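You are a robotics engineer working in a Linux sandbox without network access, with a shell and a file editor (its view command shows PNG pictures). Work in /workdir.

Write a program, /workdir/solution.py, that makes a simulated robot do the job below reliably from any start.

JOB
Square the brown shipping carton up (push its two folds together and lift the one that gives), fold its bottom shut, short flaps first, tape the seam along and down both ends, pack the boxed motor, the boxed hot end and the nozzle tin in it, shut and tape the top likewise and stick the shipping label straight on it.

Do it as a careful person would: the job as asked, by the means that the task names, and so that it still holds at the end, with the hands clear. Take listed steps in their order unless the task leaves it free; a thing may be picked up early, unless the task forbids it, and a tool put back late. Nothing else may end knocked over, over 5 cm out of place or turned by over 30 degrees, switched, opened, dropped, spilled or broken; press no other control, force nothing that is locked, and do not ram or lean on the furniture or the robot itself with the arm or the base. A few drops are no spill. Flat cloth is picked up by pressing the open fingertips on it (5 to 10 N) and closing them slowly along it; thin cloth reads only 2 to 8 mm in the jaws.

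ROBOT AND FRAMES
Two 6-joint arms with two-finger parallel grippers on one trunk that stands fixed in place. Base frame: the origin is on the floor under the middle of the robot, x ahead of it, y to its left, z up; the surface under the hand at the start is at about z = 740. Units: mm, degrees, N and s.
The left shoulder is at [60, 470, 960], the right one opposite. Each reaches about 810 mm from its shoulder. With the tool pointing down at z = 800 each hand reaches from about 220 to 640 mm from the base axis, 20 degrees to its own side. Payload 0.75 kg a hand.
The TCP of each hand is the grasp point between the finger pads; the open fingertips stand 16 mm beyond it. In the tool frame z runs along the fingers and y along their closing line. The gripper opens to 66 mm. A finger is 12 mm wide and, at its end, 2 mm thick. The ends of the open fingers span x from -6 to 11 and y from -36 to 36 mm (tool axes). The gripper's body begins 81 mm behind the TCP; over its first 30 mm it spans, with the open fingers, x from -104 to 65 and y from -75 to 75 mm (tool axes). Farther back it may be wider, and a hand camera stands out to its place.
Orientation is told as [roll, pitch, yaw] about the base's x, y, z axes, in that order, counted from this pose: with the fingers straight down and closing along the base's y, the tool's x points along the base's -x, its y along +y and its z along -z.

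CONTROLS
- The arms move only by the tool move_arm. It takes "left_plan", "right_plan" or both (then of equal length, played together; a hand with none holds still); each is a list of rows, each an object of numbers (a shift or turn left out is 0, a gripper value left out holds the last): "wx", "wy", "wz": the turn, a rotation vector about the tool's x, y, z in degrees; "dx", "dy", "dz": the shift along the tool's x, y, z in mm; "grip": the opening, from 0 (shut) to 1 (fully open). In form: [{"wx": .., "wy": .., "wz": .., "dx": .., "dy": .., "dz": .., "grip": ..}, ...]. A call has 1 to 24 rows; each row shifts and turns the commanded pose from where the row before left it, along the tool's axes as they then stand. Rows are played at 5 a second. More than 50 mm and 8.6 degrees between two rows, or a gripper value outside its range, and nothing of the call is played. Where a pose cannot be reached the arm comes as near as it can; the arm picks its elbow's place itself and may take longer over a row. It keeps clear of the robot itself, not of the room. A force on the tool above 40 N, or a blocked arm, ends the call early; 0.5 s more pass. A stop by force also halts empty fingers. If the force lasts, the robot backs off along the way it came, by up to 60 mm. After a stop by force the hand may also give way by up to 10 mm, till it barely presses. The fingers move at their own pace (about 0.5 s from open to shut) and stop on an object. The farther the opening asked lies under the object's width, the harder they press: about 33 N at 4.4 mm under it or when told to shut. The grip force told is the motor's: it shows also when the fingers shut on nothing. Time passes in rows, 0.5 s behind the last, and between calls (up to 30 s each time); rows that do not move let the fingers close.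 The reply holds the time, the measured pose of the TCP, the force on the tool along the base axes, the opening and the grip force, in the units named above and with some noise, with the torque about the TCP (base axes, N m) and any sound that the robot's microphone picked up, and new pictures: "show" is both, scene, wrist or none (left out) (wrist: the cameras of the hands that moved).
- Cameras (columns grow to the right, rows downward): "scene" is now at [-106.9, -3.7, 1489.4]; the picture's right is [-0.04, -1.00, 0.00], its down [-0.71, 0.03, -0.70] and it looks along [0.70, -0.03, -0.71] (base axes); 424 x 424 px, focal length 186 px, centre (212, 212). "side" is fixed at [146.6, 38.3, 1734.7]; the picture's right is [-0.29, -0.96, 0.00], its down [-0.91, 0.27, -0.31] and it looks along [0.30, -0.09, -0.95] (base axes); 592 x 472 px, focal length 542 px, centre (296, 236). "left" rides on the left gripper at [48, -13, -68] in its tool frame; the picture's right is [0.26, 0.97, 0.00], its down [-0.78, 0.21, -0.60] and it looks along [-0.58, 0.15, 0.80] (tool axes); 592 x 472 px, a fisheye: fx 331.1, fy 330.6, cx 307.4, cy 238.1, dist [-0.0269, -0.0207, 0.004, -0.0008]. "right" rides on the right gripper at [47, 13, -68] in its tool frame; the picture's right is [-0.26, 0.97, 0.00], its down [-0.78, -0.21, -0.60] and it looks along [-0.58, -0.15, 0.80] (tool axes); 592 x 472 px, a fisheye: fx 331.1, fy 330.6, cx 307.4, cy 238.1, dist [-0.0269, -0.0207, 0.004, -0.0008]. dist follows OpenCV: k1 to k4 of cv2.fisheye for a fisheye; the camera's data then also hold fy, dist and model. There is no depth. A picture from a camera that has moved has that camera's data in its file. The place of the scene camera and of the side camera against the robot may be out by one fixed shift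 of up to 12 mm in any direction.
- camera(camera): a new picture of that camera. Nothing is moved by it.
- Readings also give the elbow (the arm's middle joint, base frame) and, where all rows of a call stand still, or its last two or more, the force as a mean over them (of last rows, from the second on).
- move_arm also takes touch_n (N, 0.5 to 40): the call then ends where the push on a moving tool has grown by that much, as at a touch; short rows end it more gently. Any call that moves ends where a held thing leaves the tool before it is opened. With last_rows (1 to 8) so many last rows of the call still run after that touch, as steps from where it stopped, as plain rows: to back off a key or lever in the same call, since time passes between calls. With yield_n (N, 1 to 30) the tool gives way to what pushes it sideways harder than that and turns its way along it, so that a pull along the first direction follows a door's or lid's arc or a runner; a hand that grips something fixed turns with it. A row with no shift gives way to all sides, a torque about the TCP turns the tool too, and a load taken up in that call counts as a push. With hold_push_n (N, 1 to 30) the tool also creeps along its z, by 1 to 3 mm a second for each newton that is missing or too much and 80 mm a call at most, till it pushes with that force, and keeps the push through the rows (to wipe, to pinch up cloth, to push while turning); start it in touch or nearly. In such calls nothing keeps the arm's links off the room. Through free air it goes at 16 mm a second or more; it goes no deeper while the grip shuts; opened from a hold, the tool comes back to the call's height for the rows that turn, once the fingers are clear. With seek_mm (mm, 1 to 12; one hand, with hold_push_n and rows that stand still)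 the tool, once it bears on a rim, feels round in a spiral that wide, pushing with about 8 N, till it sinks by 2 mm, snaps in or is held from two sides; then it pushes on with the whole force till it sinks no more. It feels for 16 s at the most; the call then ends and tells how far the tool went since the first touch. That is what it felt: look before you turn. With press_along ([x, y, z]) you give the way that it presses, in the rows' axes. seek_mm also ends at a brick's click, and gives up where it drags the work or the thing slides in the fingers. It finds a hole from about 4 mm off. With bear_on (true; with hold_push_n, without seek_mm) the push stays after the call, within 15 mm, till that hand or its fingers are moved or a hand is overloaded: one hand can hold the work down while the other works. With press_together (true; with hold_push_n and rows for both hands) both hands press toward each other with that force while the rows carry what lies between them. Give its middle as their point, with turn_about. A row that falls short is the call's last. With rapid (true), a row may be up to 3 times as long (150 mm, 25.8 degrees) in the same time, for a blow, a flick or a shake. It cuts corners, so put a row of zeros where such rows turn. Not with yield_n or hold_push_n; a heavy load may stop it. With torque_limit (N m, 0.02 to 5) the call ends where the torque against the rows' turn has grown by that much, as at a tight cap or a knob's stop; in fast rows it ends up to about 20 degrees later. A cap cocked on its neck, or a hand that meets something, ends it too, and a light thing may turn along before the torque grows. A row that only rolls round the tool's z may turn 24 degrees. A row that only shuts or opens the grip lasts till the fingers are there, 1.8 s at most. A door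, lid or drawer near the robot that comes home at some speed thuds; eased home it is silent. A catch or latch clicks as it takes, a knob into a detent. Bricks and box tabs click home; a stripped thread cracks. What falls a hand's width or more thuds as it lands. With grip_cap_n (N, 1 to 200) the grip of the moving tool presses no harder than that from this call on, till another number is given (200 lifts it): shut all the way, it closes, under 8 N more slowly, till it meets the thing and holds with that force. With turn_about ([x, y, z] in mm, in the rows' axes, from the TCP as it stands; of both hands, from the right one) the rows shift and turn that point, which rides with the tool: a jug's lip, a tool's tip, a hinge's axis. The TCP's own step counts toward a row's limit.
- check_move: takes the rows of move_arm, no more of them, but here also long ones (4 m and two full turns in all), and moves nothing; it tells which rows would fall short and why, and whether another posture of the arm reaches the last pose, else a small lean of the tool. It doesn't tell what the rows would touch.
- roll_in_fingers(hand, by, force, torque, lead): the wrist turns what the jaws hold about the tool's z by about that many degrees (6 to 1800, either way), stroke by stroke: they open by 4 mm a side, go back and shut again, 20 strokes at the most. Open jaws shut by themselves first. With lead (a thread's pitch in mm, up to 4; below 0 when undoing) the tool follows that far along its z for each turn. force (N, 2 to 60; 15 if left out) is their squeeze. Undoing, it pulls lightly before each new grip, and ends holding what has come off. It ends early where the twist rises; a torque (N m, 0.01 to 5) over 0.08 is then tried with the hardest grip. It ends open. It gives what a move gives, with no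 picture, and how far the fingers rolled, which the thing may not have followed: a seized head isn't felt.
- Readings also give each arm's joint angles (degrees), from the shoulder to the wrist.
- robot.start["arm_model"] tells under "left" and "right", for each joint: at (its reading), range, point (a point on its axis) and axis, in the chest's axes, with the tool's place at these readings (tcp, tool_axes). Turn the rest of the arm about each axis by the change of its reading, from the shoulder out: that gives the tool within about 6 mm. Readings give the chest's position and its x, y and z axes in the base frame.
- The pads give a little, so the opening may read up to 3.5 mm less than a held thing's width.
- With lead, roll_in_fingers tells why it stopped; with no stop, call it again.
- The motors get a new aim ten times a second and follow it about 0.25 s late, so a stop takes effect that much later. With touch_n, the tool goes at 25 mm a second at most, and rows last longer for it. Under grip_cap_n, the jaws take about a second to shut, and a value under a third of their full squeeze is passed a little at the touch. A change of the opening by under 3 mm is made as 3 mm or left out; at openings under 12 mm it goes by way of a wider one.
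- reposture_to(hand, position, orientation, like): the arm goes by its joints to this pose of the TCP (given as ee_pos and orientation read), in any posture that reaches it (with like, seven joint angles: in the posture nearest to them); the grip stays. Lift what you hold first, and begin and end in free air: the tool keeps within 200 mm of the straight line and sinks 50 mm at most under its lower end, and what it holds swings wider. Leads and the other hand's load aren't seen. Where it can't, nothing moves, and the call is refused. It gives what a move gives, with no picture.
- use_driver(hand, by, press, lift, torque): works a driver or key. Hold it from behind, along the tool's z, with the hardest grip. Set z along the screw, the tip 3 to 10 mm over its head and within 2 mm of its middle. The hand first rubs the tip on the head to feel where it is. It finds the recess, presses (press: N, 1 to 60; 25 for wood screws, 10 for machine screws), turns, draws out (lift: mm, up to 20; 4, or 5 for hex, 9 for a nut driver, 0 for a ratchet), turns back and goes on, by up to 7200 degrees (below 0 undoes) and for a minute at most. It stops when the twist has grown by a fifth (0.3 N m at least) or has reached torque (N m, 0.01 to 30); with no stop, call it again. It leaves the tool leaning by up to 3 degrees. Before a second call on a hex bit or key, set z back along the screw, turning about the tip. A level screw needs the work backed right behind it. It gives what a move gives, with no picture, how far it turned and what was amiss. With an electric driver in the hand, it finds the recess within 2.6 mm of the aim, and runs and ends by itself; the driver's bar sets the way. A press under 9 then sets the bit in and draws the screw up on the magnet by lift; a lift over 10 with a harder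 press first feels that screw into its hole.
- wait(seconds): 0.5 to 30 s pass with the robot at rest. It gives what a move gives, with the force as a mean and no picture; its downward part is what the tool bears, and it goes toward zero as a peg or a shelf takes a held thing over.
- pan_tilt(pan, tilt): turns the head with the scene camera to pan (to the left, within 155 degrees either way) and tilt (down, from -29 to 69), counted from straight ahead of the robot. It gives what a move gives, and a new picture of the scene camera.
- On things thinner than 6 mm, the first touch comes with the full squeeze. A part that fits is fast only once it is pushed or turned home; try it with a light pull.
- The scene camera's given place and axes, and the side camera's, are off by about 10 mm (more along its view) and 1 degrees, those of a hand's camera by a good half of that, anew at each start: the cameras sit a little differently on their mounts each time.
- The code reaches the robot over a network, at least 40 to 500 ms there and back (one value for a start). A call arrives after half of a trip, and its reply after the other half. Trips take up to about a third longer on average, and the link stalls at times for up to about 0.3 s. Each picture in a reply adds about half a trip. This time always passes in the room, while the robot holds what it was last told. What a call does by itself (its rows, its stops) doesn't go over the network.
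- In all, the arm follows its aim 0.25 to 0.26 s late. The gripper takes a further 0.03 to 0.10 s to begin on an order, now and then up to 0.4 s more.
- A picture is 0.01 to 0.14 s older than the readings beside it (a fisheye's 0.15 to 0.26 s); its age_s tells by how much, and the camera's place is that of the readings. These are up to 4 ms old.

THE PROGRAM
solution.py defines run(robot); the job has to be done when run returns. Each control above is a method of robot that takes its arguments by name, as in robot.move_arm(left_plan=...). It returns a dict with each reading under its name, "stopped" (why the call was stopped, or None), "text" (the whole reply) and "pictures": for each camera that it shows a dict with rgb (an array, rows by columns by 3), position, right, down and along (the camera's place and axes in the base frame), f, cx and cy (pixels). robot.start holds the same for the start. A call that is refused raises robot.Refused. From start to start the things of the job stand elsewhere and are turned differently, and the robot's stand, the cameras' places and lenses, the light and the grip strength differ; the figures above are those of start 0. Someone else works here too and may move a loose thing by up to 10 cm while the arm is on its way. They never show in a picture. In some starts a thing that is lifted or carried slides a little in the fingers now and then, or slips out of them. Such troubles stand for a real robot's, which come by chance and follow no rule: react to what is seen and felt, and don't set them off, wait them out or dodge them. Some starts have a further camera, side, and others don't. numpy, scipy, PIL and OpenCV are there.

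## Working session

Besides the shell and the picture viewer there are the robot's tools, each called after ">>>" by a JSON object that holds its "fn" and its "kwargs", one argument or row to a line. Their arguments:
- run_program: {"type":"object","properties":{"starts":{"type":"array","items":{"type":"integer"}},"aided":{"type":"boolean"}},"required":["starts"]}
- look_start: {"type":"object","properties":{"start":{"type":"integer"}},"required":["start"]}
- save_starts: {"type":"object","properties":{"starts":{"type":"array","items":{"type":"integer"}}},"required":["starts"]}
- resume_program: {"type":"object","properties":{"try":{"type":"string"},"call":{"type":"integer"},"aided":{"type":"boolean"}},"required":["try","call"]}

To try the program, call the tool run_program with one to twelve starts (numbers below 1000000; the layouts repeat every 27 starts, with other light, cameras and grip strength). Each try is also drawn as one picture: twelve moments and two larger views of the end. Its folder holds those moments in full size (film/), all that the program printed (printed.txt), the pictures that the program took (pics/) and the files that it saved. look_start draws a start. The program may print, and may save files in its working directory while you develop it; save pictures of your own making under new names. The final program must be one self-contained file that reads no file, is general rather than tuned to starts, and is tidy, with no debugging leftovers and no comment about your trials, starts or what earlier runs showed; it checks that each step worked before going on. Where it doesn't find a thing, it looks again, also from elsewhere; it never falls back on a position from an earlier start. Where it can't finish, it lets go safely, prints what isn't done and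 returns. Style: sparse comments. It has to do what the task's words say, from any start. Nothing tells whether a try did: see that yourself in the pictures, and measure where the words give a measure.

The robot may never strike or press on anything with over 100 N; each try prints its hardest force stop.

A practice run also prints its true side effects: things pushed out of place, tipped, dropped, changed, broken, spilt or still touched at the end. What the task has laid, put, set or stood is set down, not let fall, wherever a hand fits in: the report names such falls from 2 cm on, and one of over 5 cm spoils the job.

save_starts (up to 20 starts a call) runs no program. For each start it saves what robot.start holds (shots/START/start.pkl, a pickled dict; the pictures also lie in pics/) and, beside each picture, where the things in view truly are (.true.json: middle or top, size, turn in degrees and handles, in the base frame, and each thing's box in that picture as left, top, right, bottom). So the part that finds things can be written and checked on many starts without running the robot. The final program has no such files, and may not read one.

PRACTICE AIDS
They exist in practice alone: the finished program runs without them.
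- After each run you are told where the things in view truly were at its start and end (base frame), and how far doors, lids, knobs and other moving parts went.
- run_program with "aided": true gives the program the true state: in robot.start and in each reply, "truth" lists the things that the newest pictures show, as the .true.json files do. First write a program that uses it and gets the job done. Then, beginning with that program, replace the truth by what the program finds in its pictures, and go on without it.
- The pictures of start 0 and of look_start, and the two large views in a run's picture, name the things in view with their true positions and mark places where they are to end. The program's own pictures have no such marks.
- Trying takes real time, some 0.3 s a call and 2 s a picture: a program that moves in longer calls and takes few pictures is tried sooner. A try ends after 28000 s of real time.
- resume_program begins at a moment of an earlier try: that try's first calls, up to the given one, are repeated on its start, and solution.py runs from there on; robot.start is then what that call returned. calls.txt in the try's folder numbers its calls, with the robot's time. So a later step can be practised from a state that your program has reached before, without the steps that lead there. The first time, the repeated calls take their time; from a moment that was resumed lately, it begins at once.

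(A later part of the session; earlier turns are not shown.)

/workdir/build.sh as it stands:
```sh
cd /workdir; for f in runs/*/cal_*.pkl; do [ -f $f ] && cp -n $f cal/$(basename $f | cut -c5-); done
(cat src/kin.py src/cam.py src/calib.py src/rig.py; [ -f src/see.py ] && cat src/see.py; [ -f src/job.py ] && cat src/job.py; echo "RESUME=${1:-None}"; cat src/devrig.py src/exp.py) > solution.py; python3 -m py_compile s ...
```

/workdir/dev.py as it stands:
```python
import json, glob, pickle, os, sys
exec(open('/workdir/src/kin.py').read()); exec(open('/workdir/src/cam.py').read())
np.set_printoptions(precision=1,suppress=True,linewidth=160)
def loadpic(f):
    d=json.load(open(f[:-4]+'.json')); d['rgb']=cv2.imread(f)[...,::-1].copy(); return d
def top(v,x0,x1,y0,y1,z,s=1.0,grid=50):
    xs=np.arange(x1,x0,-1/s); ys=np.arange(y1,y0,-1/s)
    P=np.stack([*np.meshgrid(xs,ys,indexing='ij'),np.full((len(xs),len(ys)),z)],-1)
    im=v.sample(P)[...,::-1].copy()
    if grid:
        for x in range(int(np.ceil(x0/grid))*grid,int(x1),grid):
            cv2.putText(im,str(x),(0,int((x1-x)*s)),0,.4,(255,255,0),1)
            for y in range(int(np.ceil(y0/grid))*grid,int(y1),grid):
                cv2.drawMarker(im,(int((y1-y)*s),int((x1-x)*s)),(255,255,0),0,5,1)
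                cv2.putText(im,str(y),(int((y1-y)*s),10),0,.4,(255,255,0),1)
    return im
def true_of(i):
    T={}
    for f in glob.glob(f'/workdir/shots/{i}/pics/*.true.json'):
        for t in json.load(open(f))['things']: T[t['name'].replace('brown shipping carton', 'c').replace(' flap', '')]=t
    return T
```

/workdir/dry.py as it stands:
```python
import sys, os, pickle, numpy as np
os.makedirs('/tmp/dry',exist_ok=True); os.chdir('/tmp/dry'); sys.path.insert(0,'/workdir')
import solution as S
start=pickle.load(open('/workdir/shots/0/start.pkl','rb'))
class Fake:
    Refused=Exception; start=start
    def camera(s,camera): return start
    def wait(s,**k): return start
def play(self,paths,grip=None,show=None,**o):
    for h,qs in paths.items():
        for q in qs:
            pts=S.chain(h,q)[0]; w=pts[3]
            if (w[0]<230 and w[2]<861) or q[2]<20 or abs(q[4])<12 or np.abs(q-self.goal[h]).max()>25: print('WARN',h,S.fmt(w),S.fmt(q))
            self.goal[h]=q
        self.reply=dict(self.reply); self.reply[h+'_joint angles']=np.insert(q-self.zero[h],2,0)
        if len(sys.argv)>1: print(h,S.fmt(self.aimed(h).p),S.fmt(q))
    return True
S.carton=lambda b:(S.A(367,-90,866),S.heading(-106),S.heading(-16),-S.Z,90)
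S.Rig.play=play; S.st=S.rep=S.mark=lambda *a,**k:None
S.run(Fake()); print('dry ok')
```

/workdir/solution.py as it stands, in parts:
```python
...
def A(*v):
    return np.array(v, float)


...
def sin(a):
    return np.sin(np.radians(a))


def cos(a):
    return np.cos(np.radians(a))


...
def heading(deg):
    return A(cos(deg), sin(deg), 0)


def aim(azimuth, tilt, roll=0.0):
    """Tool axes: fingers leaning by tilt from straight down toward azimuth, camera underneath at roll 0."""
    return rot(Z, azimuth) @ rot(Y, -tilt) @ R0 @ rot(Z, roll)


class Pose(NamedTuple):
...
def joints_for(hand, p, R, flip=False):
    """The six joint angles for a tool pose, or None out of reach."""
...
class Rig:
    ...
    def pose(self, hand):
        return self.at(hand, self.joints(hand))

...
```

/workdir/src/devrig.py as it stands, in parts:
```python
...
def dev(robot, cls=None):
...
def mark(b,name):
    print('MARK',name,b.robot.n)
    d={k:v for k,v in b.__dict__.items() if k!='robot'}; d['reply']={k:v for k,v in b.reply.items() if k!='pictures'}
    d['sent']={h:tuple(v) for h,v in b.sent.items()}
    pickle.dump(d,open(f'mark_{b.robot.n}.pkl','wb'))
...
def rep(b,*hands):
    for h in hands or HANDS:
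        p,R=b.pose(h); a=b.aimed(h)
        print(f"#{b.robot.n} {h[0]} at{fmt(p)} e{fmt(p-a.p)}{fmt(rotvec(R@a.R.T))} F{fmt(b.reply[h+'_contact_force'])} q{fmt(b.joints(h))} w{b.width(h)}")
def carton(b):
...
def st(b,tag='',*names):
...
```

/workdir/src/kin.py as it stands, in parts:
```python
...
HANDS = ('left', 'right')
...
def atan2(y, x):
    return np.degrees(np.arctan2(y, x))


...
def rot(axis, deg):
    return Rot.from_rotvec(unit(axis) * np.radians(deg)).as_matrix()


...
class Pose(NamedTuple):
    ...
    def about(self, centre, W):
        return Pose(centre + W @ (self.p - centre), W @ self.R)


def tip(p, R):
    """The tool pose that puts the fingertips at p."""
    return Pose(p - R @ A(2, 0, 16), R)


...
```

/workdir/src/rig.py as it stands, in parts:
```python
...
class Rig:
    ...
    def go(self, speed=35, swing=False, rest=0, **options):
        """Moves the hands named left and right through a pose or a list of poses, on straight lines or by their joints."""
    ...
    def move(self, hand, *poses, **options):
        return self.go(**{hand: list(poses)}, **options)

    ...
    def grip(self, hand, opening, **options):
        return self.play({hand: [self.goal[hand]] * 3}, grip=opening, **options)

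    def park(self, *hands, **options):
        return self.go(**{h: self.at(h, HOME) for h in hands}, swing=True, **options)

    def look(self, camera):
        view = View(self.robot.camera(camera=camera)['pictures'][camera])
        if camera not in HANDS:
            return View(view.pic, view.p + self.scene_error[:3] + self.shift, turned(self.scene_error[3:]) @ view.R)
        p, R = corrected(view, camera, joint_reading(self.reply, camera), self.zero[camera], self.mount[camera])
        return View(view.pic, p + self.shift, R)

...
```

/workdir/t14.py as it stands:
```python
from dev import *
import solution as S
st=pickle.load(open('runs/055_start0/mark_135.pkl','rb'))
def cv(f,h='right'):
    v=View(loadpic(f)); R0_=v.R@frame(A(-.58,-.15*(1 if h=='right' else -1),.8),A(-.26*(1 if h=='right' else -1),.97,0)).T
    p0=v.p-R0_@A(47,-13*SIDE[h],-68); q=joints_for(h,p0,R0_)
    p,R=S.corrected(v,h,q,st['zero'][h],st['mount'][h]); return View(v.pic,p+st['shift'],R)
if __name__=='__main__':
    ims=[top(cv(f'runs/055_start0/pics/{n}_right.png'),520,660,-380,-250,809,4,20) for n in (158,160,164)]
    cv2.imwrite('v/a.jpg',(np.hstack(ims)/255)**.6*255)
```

View /workdir/v/a.jpg

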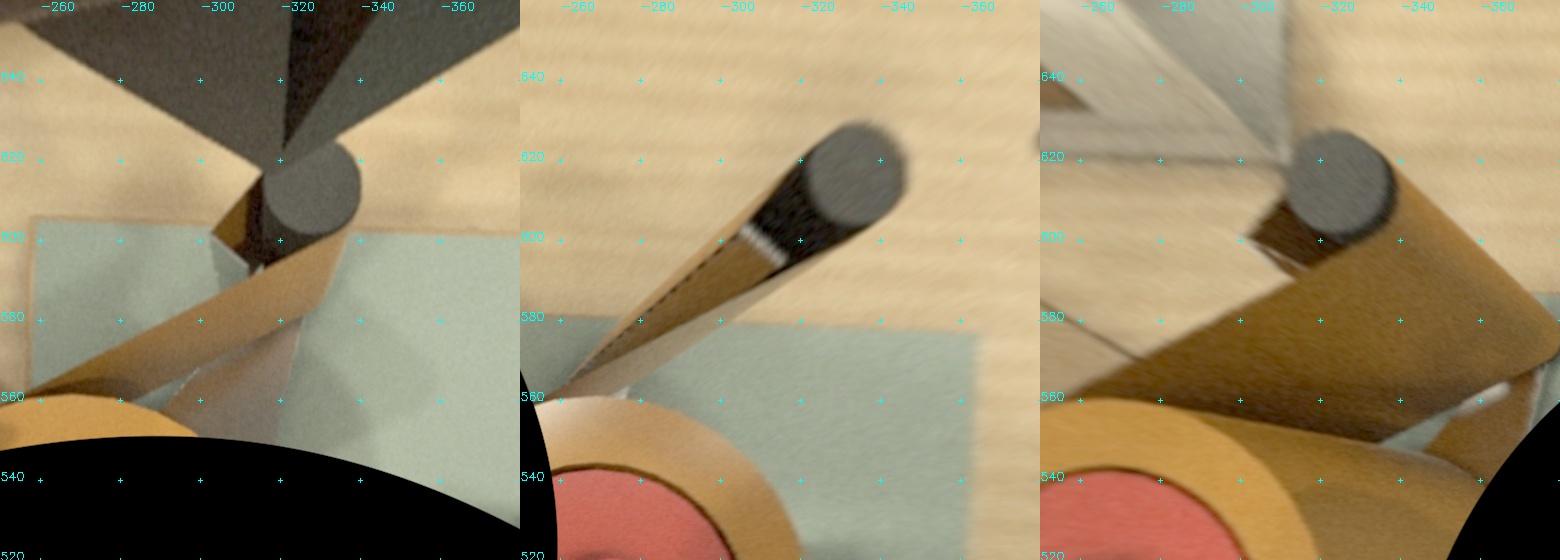

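```bash
cd /workdir
cat > t15.py <<'EOF'
from solution import *
def gunpose(P,d,n,t,g=55,roll=180):
    gx=-Z*cos(n)+d*sin(n); gy=-Z*sin(n)-d*cos(n); G=np.column_stack([gx,gy,np.cross(gx,gy)])
    return Pose(P-G@A(242-g,-26,0),G@aim(0,t,roll))
def margin(h,pose):
    q=joints_for(h,*pose)
    if q is None: return -99
    w=pose.p-199.7*pose.R[:,2]
    return min(q[2]-25,160-q[2],69-q[1],168-abs(q[3]),q[4]-12,122-q[4],169-abs(q[5]),max(w[0]-230,w[2]-865)/3)
if __name__=='__main__':
  for t in (0,15,30,45,65):
    res=[]
    for az in range(60,300,10):
        for cx in (390,420,450,480,510):
            for cy in (-80,-40,0,40):
                d=heading(az); m=99
                for top in (919,847):
                    c=A(cx,cy,top)
                    for s,z,n in ((-135,-60,0),(-130,25,0),(0,12,-20),(110,12,-50),(135,-60,-50),(135,-60,-20)):
                        m=min(m,margin('right',gunpose(c+s*d+z*Z,d,n,t)))
                res.append((round(m),az,cx,cy))
    res.sort(reverse=True)
    print(t,res[:3],[r for r in res if r[3]==0][:3],[r for r in res if r[3]==-40][:2],[r for r in res if r[1]==100][:2])
EOF
python3 t15.py
```

```text
0 [(6, 130, 510, -40), (5, 140, 450, 40), (4, 140, 420, 40)] [(4, 140, 420, 0), (3, 140, 390, 0), (2, 130, 510, 0)] [(6, 130, 510, -40), (4, 140, 390, -40)] [(-99, 100, 510, 40), (-99, 100, 510, 0)]
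15 [(6, 140, 390, -40), (6, 130, 480, -80), (5, 140, 420, 0)] [(5, 140, 420, 0), (3, 140, 390, 0), (1, 140, 450, 0)] [(6, 140, 390, -40), (4, 130, 510, -40)] [(-99, 100, 510, 40), (-99, 100, 510, 0)]
30 [(9, 140, 510, 0), (9, 140, 480, 0), (9, 140, 390, -80)] [(9, 140, 510, 0), (9, 140, 480, 0), (6, 140, 450, 0)] [(7, 140, 450, -40), (7, 140, 420, -40)] [(-99, 100, 510, 40), (-99, 100, 510, 0)]
45 [(23, 150, 390, 0), (23, 140, 450, -80), (22, 150, 390, -40)] [(23, 150, 390, 0), (11, 150, 420, 0), (0, 160, 390, 0)] [(22, 150, 390, -40), (21, 150, 420, -40)] [(-99, 100, 510, 40), (-99, 100, 510, 0)]
65 [(2, 150, 390, -80), (-99, 290, 510, 40), (-99, 290, 510, 0)] [(-99, 290, 510, 0), (-99, 290, 480, 0), (-99, 290, 450, 0)] [(-99, 290, 510, -40), (-99, 290, 480, -40)] [(-99, 100, 510, 40), (-99, 100, 510, 0)]
```

```bash
cd /workdir
cat > src/exp.py <<'EOF'
def run(robot):
    b=dev(robot); b.look('scene')
    az=-106; l=heading(az); w=np.cross(Z,l); c=A(367,-90,912.5)
    P=Pose(c+77*w+20*l+60*Z,aim(az+180,35,0))
    b.go(right=P+50*Z,swing=True,grip=1); b.go(right=P); b.grip('right',0)
    Q=P.about(c,rot(Z,66))+A(53,60,0)
    b.go(right=[P+5*Z,Q+5*Z,Q],speed=15); b.grip('right',.5); b.go(right=Q+60*Z); b.park('right',grip=0); b.look('scene'); st(b); mark(b,'moved')
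    c,l,w,h,a=carton(b); az=atan2(l[1],l[0]); l=heading(az); w=np.cross(Z,l); c[2]=912.5
    def poke(k,f,dz=0,r=45): return tip(c+k*110*l+r*(Z*cos(f)-k*l*sin(f))+22*k*w+dz*Z,rot(w,15*(k<0)*-1)@aim(az+90*k,20))
    for h,k in (('right',1),('left',-1)):
        b.move(h,poke(k,55,70),swing=True); b.move(h,poke(k,55,10))
        b.move(h,*[poke(k,f,-5) for f in (70,85,100,115,130,136)],speed=8); st(b); rep(b,h); b.robot.wait(seconds=30)
        b.move(h,poke(k,120),poke(k,90),poke(k,70,80)); b.park(h); st(b)
    mark(b,'short')
    c,l,w,h,a=carton(b); az=atan2(l[1],l[0]); l=heading(az); w=np.cross(Z,l); c[2]=916
    def side(k,f,dz=0,r=62):
        n=-k*w
        return tip(c+3*Z+k*75*w+r*(Z*cos(f)+n*sin(f))-5*(n*cos(f)-Z*sin(f))+dz*Z+k*f/12*l,aim(az+(180 if k>0 else -40),45,180))
    b.go(right=side(1,-20,60),left=side(-1,-20,60),swing=True); b.go(right=side(1,-20),left=side(-1,-20))
    for f in (10,30,50,70,90,105):
        b.go(right=[side(1,f-10),side(1,f)],left=[side(-1,f-10),side(-1,f)],speed=8); st(b,f)
    rep(b); b.robot.wait(seconds=30);  b.reply=b.robot.wait(seconds=30); rep(b); st(b)
    mark(b,'long')
    b.go(right=side(1,90,80),left=side(-1,90,80)); st(b); b.look('scene')
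    for t in (5,10,30): b.robot.wait(seconds=t); st(b)
EOF
sh build.sh "('054_start0',118)"; sed -i 's/S.A(367,-90,866),S.heading(-106),S.heading(-16)/S.A(420,-30,866),S.heading(-40),S.heading(50)/' dry.py; python3 dry.py 1| tail -40
```

```text
right [435 -130 1023] [34 11 88 27 55 -51]
right [435 -130 973] [34 14 95 30 48 -56]
right [435 -130 973] [34 14 95 30 48 -56]Traceback (most recent call last):
  File "/workdir/dry.py", line 20, in <module>
    S.run(Fake()); print('dry ok')
    ~~~~~^^^^^^^^
  File "/workdir/solution.py", line 523, in run
    b.go(right=[P+5*Z,Q+5*Z,Q],speed=15); b.grip('right',.5); b.go(right=Q+60*Z); b.park('right',grip=0); b.look('scene'); st(b); mark(b,'moved')
    ~~~~^^^^^^^^^^^^^^^^^^^^^^^^^^^^^^^^
  File "/workdir/solution.py", line 373, in go
    marks = [chain(h, leg(t))[2:] for t in np.linspace(0, 1, 5)]
                      ~~~^^^
  File "/workdir/solution.py", line 394, in <lambda>
    return lambda t: reach(Pose(p + (pose.p - p) * t, R @ turned(w * t))) if t else q0
                     ~~~~~^^^^^^^^^^^^^^^^^^^^^^^^^^^^^^^^^^^^^^^^^^^^^^^
  File "/workdir/solution.py", line 386, in reach
    raise Trouble(f'the {hand} hand cannot reach {target.p.round()}')
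solution.Trouble: the right hand cannot reach [472. -21. 978.]
```

```bash
cd /workdir && sed -i 's/P=Pose(c+77\*w+20\*l+60\*Z,aim(az+180,35,0))/P=Pose(c-77*w+20*l+60*Z,aim(az+180,10,0))/' src/exp.py; sh build.sh "('054_start0',118)"; python3 dry.py 1 2>&1| grep -v '^ ' | tail -40
```

```text
right [287 -88 1023] [58 10 84 3 77 -16]
right [287 -88 973] [58 12 91 3 68 -17]
right [287 -88 973] [58 12 91 3 68 -17]
right [386 -102 973] [44 28 66 10 87 -96]
right [386 -102 973] [44 28 66 10 87 -96]
right [386 -102 1033] [44 29 53 10 99 -94]
right [313 -402 1055] [15 -25 115 -0 80 10]
right [488 -63 1024] [43 37 43 3 80 -7]
right [488 -63 964] [43 36 57 3 68 -8]
right [492 -67 891] [42 38 66 3 56 -9]
right [484 -59 1024] [43 37 44 2 80 -7]
right [313 -402 1055] [15 -25 115 -0 80 10]
left [349 6 1024] [52 25 64 17 73 -83]
left [349 6 964] [52 26 74 19 62 -87]
left [345 9 890] [52 29 83 21 51 -92]
left [353 2 1023] [52 27 62 17 74 -83]
left [313 402 1055] [15 -25 115 -0 80 10]
Traceback (most recent call last):
solution.Trouble: the right hand cannot reach [ 493.   40. 1045.]
```

```bash
cd /workdir && sed -i 's/right=side(1/right=side(-1/g; s/left=side(-1/left=side(1/g; s/right=\[side(1,f-10),side(1,f)\],left=\[side(-1,f-10),side(-1,f)\]/left=[side(1,f-10),side(1,f)],right=[side(-1,f-10),side(-1,f)]/; s/+k\*f\/12\*l,aim(az+(180 if k>0 else -40)/-k*f\/12*l,aim(az+(150 if k<0 else -40)/' src/exp.py; sh build.sh "('054_start0',118)"; python3 dry.py 1 2>&1| grep -v '^ ' | tail -20
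```

```text
left [313 402 1055] [15 -25 115 -0 80 10]
left [484 59 1045] [34 26 67 36 59 123]
right [358 -118 1045] [32 11 89 46 74 92]
left [484 59 985] [34 27 75 41 50 115]
right [358 -118 985] [32 14 97 49 67 83]
left [462 36 991] [38 26 76 39 48 119]
right [381 -95 991] [33 19 88 48 69 87]
left [447 21 985] [41 26 78 39 46 120]
right [395 -81 985] [34 23 82 47 69 88]
left [434 9 973] [43 26 79 39 43 121]
right [408 -68 973] [34 27 78 47 69 89]
left [425 0 955] [44 27 82 41 40 119]
right [417 -60 955] [34 31 76 48 68 88]
left [420 -3 934] [45 29 84 43 37 116]
right [422 -57 934] [34 33 76 48 67 86]
left [420 -1 918] [45 30 85 46 35 113]
right [422 -58 918] [34 34 78 49 65 84]
left [420 -3 1014] [45 24 75 34 47 129]
right [422 -57 1014] [34 29 67 45 76 96]
dry ok
```

>>> {"fn": "resume_program", "kwargs": {
  "try": "054_start0",
  "call": 118,
  "aided": true
}}

```text
start 0: the program ran to its end; ended at 461 s after 37 calls; force stops 1, the hardest at 40 N; side effects: carton back bottom is still touched; carton front bottom is still touched; picture: runs/056_start0/film.png
truly, at the start (base frame, mm): brown shipping carton middle [442.0, 99.0, 742.0], turned -83.0 degrees; boxed motor middle [524.0, 314.0, 775.0], turned -95.0 degrees; brown shipping carton inside top [398.0, 94.0, 818.0], turned -83.0 degrees; boxed hot end middle [433.0, 330.0, 769.0], turned -104.0 degrees; nozzle tin middle [344.0, 342.0, 766.0], turned -100.0 degrees; shipping label middle [396.0, -428.0, 829.0], turned -93.0 degrees; brown shipping carton back bottom flap middle [373.0, -61.0, 751.0], turned to 0.0 degrees (shut 90.0, open 0.0); brown shipping carton back wall middle [461.0, -50.0, 751.0], turned to 178.0 degrees (shut 90.0, open 0.0); brown shipping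 carton front bottom flap middle [354.0, 88.0, 742.0], turned to 0.0 degrees (shut 90.0, open 0.0); brown shipping carton left bottom flap middle [354.0, 123.0, 748.0], turned to 0.0 degrees (shut 90.0, open 0.0); brown shipping carton back top flap middle [550.0, -38.0, 751.0], turned to 0.0 degrees (shut 90.0, open 0.0); red tape gun middle [466.0, -283.0, 783.0], turned -1.0 degrees; order board middle [435.0, 330.0, 747.0], turned -100.0 degrees; brown shipping carton left wall middle [438.0, 134.0, 748.0], turned to 2.0 degrees (shut 90.0, open 0.0); brown shipping carton front top flap middle [531.0, 110.0, 742.0], turned to 0.0 degrees (shut 90.0, open 0.0); brown shipping carton left top flap middle [522.0, 145.0, 748.0], turned to 0.0 degrees (shut 90.0, open 0.0)
truly, at the end (base frame, mm): brown shipping carton middle [382.0, -59.0, 891.0], turned -54.0 degrees; boxed motor middle [524.0, 314.0, 775.0], turned -95.0 degrees; brown shipping carton inside top [440.0, -10.0, 937.0], turned -54.0 degrees; boxed hot end middle [433.0, 330.0, 769.0], turned -104.0 degrees; nozzle tin middle [344.0, 342.0, 766.0], turned -100.0 degrees; shipping label middle [396.0, -428.0, 829.0], turned -93.0 degrees; brown shipping carton back bottom flap middle [495.0, 34.0, 983.0], turned to 9.4 degrees (shut 90.0, open 0.0); brown shipping carton front bottom flap middle [385.0, -45.0, 978.0], turned to 18.4 degrees (shut 90.0, open 0.0); brown shipping carton right bottom flap middle [485.0, -69.0, 955.0], turned to 78.6 degrees (shut 90.0, open 0.0); brown shipping carton back wall middle [507.0, 31.0, 895.0], turned to 91.0 degrees (shut 90.0, open 0.0); brown shipping carton left bottom flap middle [396.0, 49.0, 936.0], turned to 83.8 degrees (shut 90.0, open 0.0);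 brown shipping carton right wall middle [511.0, -103.0, 905.0], turned to 89.0 degrees (shut 90.0, open 0.0); brown shipping carton left wall middle [379.0, 76.0, 881.0], turned to 89.0 degrees (shut 90.0, open 0.0); brown shipping carton back top flap middle [511.0, 22.0, 807.0], turned to 6.8 degrees (shut 90.0, open 0.0); brown shipping carton front top flap middle [389.0, -66.0, 803.0], turned to -1.4 degrees (shut 90.0, open 0.0); brown shipping carton right top flap middle [517.0, -109.0, 821.0], turned to 1.4 degrees (shut 90.0, open 0.0)
truly, parts that move: brown shipping carton back bottom flap turns from 90 (shut) to 0 (open) degrees: 0 at the start, -1.4 to 13 on the way, 9.4 at the end; brown shipping carton back wall turns from 90 (shut) to 0 (open) degrees: 178 at the start, 90.7 to 178 on the way, 91 at the end; brown shipping carton front bottom flap turns from 90 (shut) to 0 (open) degrees: 0 at the start, -1.7 to 20.3 on the way, 18.4 at the end; brown shipping carton left bottom flap turns from 90 (shut) to 0 (open) degrees: 0 at the start, 0 to 133.9 on the way, 83.8 at the end; brown shipping carton back top flap turns from 90 (shut) to 0 (open) degrees: 0 at the start, 0 to 18.6 on the way, 6.8 at the end; brown shipping carton left wall turns from 90 (shut) to 0 (open) degrees: 2 at the start, 2 to 89.3 on the way, 89 at the end; brown shipping carton front top flap turns from 90 (shut) to 0 (open) degrees: 0 at the start, -5.4 to 1.2 on the way, -1.4 at the end; brown shipping carton left top flap turns from 90 (shut) to 0 (open) degrees: 0 at the start, -0.8 to 0 on the way, -0.8 at the end
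 T  lb=55 rb=77 a=87 c[416 -36 866] l-42/-0 hz-1.00
MARK moved 128
 T  fb=-2 lb=55 rb=129 a=87 c[420 -34 866] l-42/0 hz-1.00
#131 r at[484 -69 905] e[-3 5 14][1 -1 0] F[2 3 7] q[43 35 70 3 54 -7] w0.0
 T  lb=55 rb=96 a=87 c[428 -47 866] l-45/-0 hz-1.00
 T  lb=134 rb=77 a=87 c[422 -36 876] l-45/6 hz-1.00
#137 l at[344 4 897] e[2 -2 7][-1 -0 0] F[8 -9 2] q[53 29 82 22 51 -93] w0.0
 T  lb=97 rb=77 a=87 c[414 -34 866] l-47/-0 hz-1.00
MARK short 140
 T 10 bb=3 fb=5 lb=82 rb=77 a=88 c[416 -31 866] l-47/0 hz-1.00
 T 30 bb=10 bt=2 fb=16 lb=82 rb=78 a=89 c[419 -28 866] l-49/0 hz-1.00
 T 50 bb=10 bt=11 fb=17 ft=-5 lb=83 rb=78 a=89 c[430 -18 866] l-49/0 hz-1.00
STOP 146 stopped in row 4 (left hand): the arm was blocked; the commanded pose is now the
 T 70 bb=10 bt=18 fb=18 lb=83 rb=79 a=89 c[438 -10 864] l-50/0 hz-1.00
STOP 147 stopped in row 14 (left hand): the arm was blocked; the commanded pose is now th
 T 90 bb=11 bt=19 fb=19 lb=84 rb=80 a=89 c[441 -10 864] l-50/0 hz-1.00
STOP 148 stopped in row 14 (right hand): the force on the tool passed its limit at 40 N (
 T 105 bb=13 bt=19 fb=20 ft=-2 lb=84 rb=80 a=89 c[444 -8 864] l-51/0 hz-1.00
#148 l at[495 51 975] e[0 0 0][0 0 0] F[-4 4 -0] q[35 28 79 47 41 109] w0.0
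#148 r at[405 -52 989] e[0 0 0][0 0 0] F[0 -2 4] q[36 23 84 53 59 88] w0.0
#150 l at[498 52 977] e[2 1 2][-0 0 0] F[-0 2 1] q[35 28 79 46 42 110] w0.0
#150 r at[406 -53 990] e[1 -1 2][0 -0 0] F[-1 -2 1] q[36 23 84 53 59 88] w0.0
 T  bb=12 bt=16 fb=19 lb=84 rb=80 a=89 c[446 -8 866] l-50/0 hz-1.00
MARK long 150
STOP 151 stopped in row 3 (left hand): the arm was blocked; the commanded pose is now the
 T  bb=9 bt=7 fb=19 lb=84 rb=79 a=89 c[444 -12 894] l-54/5 hz-1.00
 T  bb=9 bt=7 fb=19 lb=84 rb=79 a=89 c[444 -12 894] l-54/6 hz-0.99
 T  bb=9 bt=7 fb=19 lb=84 rb=79 a=89 c[444 -13 894] l-54/6 hz-0.99
 T  bb=9 bt=7 fb=18 lb=84 rb=79 a=89 c[444 -14 893] l-54/6 hz-0.99
```

```bash
cd /workdir
cat > src/exp.py <<'EOF'
def run(robot):
    b=dev(robot); b.look('scene')
    c,l,w,h,a=carton(b); az=atan2(l[1],l[0]); l=heading(az); w=np.cross(Z,l); c[2]=912.5
    def poke(k,f,dz=0,r=42): return tip(c+k*110*l+r*(Z*cos(f)-k*l*sin(f))+15*w+dz*Z,rot(w,k*max(0,150-f)/4)@aim(az+90,15))
    def both(fs,dz,**o): b.go(right=[poke(1,f,dz) for f in fs],left=[poke(-1,f,dz) for f in fs],**o)
    both([55],70,swing=True); both([55],10); both([70,85,100,115,130],-5,speed=8); st(b)
    for f in (150,170,185,200):
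        both([f],0,speed=8); st(b,f); rep(b)
    both([150,120,90],0); both([55],70); b.park(*HANDS); st(b)
    mark(b,'short')
    c,l,w,h,a=carton(b); az=atan2(l[1],l[0]); l=heading(az); w=np.cross(Z,l); c[2]=916
    def side(k,f,dz=0,r=62):
        n=-k*w
        return tip(c+3*Z+k*75*w+r*(Z*cos(f)+n*sin(f))-5*(n*cos(f)-Z*sin(f))+dz*Z-k*f/12*l,aim(az+(150 if k<0 else -40),45,180))
    b.go(right=side(-1,-20,60),left=side(1,-20,60),swing=True); b.go(right=side(-1,-20),left=side(1,-20))
    for f in (10,30,50,70,90,105):
        b.go(left=[side(1,f-10),side(1,f)],right=[side(-1,f-10),side(-1,f)],speed=8); st(b,f)
    rep(b); b.reply=b.robot.wait(seconds=30); rep(b); st(b)
    mark(b,'long')
    b.go(right=side(-1,90,80),left=side(1,90,80)); st(b); b.look('scene')
    for t in (10,): b.robot.wait(seconds=t); st(b)
EOF
sh build.sh "('056_start0',140)"; sed -i 's/S.A(420,-30,866),S.heading(-40),S.heading(50)/S.A(414,-34,866),S.heading(-47),S.heading(43)/' dry.py; python3 dry.py 1 2>&1| grep -v '^ '| head -20
```

```text
left [367 35 1021] [62 22 70 -22 70 113]
right [479 -85 1021] [34 36 46 25 85 -5]
left [367 35 961] [62 24 79 -24 60 118]
right [479 -85 961] [34 36 58 26 75 -10]
left [369 33 896] [61 39 63 -16 77 108]
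right [477 -83 896] [41 36 67 6 61 -4]
left [363 40 892] [60 41 60 -15 83 106]
right [484 -90 892] [42 37 68 0 61 -1]
left [353 50 887] [61 38 66 -15 80 107]
right [493 -100 887] [40 37 68 1 60 -3]
left [346 58 887] [61 36 70 -15 78 108]
right [501 -108 887] [39 37 68 1 60 -4]
left [339 66 889] [61 33 74 -15 77 108]
right [508 -116 889] [38 37 67 2 61 -6]
left [374 27 928] [61 32 70 -20 68 112]
right [473 -78 928] [38 36 64 17 67 -8]
left [367 35 1021] [62 22 70 -22 70 113]
right [479 -85 1021] [34 36 46 25 85 -5]
left [313 402 1055] [15 -25 115 -0 80 10]
right [313 -402 1055] [15 -25 115 -0 80 10]
```

```bash
cd /workdir && ls && cat build.sh && cat src/exp.py && cat src/devrig.py
```

```text
__pycache__
ba.py
build.sh
cal
dev.py
dry.py
last.sh
mont.py
pics
runs
sfm.py
shots
solution.py
src
start0
t1.py
t10.py
t11.py
t12.py
t13.py
t14.py
t15.py
t2.py
t3.py
t4.py
t5.py
t6.py
t7.py
t8.py
t9.py
v
cd /workdir; for f in runs/*/cal_*.pkl; do [ -f $f ] && cp -n $f cal/$(basename $f | cut -c5-); done
(cat src/kin.py src/cam.py src/calib.py src/rig.py; [ -f src/see.py ] && cat src/see.py; [ -f src/job.py ] && cat src/job.py; echo "RESUME=${1:-None}"; cat src/devrig.py src/exp.py) > solution.py; python3 -m py_compile solution.py
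def run(robot):
    b=dev(robot); b.look('scene')
    c,l,w,h,a=carton(b); az=atan2(l[1],l[0]); l=heading(az); w=np.cross(Z,l); c[2]=912.5
    def poke(k,f,dz=0,r=42): return tip(c+k*110*l+r*(Z*cos(f)-k*l*sin(f))+15*w+dz*Z,rot(w,k*max(0,150-f)/4)@aim(az+90,15))
    def both(fs,dz,**o): b.go(right=[poke(1,f,dz) for f in fs],left=[poke(-1,f,dz) for f in fs],**o)
    both([55],70,swing=True); both([55],10); both([70,85,100,115,130],-5,speed=8); st(b)
    for f in (150,170,185,200):
        both([f],0,speed=8); st(b,f); rep(b)
    both([150,120,90],0); both([55],70); b.park(*HANDS); st(b)
    mark(b,'short')
    c,l,w,h,a=carton(b); az=atan2(l[1],l[0]); l=heading(az); w=np.cross(Z,l); c[2]=916
    def side(k,f,dz=0,r=62):
        n=-k*w
        return tip(c+3*Z+k*75*w+r*(Z*cos(f)+n*sin(f))-5*(n*cos(f)-Z*sin(f))+dz*Z-k*f/12*l,aim(az+(150 if k<0 else -40),45,180))
    b.go(right=side(-1,-20,60),left=side(1,-20,60),swing=True); b.go(right=side(-1,-20),left=side(1,-20))
    for f in (10,30,50,70,90,105):
        b.go(left=[side(1,f-10),side(1,f)],right=[side(-1,f-10),side(-1,f)],speed=8); st(b,f)
    rep(b); b.reply=b.robot.wait(seconds=30); rep(b); st(b)
    mark(b,'long')
    b.go(right=side(-1,90,80),left=side(1,90,80)); st(b); b.look('scene')
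    for t in (10,): b.robot.wait(seconds=t); st(b)


import pickle, os
np.set_printoptions(precision=2,suppress=True,linewidth=150)
class Counter:
    def __init__(s, robot): s.r=robot; s.n=0; s.start=robot.start; s.Refused=robot.Refused; s.truth=robot.start.get('truth',[]); s.T={}
    def __getattr__(s, k):
        f=getattr(s.r,k)
        def g(**kw):
            r=f(**kw); s.n+=1
            if 'truth' in r: s.truth=r['truth']
            if r.get('stopped'): print('STOP',s.n,r['stopped'][:80])
            return r
        return g
def dev(robot, cls=None):
    c=Counter(robot); b=(cls or Rig).__new__(cls or Rig)
    if RESUME:
        st=pickle.load(open(f'/workdir/runs/{RESUME[0]}/mark_{RESUME[1]}.pkl','rb')); b.__dict__.update(st); b.robot=c; c.n=RESUME[1]
        b.sent={h:Pose(*v) for h,v in b.sent.items()}
        return b
    b.__init__(c); b.take_command()
    f='/workdir/cal/%d_%d.pkl'%tuple(np.round(robot.start['pictures']['scene']['f']*A(10,0)+A(0,robot.start['head pan, tilt'][1]*10)))
    if os.path.exists(f):
        b.zero,b.mount,b.scene_error,b.masks=pickle.load(open(f,'rb'))
        for h in HANDS: b.goal[h]=b.goal[h]+b.zero[h]
    else:
        b.survey(); pickle.dump((b.zero,b.mount,b.scene_error,b.masks),open('cal_'+os.path.basename(f),'wb'))
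    b.park(*HANDS)
    return b
def mark(b,name):
    print('MARK',name,b.robot.n)
    d={k:v for k,v in b.__dict__.items() if k!='robot'}; d['reply']={k:v for k,v in b.reply.items() if k!='pictures'}
    d['sent']={h:tuple(v) for h,v in b.sent.items()}
    pickle.dump(d,open(f'mark_{b.robot.n}.pkl','wb'))
def truth(b):
    return {t['name'].replace('brown shipping carton', 'c').replace(' flap', ''): t for t in b.robot.truth}
def fmt(v,d=0): return '['+' '.join(f'{x:.{d}f}' for x in v)+']'
def rep(b,*hands):
    for h in hands or HANDS:
        p,R=b.pose(h); a=b.aimed(h)
        print(f"#{b.robot.n} {h[0]} at{fmt(p)} e{fmt(p-a.p)}{fmt(rotvec(R@a.R.T))} F{fmt(b.reply[h+'_contact_force'])} q{fmt(b.joints(h))} w{b.width(h)}")
def carton(b):
    T = truth(b)
    a = next(T[n]['now'] if n!='c back wall' else 180-T[n]['now'] for n in ('c left wall','c right wall','c back wall') if n in T)
    h = -unit(next(T[n]['axis'] for n in ('c left wall','c back wall') if n in T))
    l = unit(next(k*A(*T[n]['axis']) for n,k in (('c front top',1),('c back bottom',1),('c front bottom',-1),('c back top',-1)) if n in T))
    w = np.cross(l,h); s=l*cos(a)+w*sin(a)
    c = A(*T['c']['centre']) + 73.5*s if 'c' in T else A(*T['c back wall']['centre'])-73.5*s
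    if 'c' in T and 'c back wall' in T: c=(A(*T['c']['centre'])+T['c back wall']['centre'])/2
    return c,l,w,h,a
def st(b,tag='',*names):
    T = truth(b)
    o = ' '.join(f"{''.join(w[0] for w in n.split()[1:])}={t['now']:.0f}" for n, t in sorted(T.items()) if 'now' in t and abs(t['now'])>1.5 and 'wall' not in n)
    try:
        c,l,w,h,a=carton(b); o+=f" a={a:.0f} c{fmt(c)} l{atan2(l[1],l[0]):.0f}/{l[2]*57:.0f} hz{h[2]:.2f}"
    except Exception: o+=' ?'
    for n in names:
        if n in T: o += f" | {n[-6:]} {fmt(T[n].get('centre', T[n].get('top')))} y{T[n].get('yaw')} t{T[n].get('tilt')}"
    print(' T',tag,o)
```

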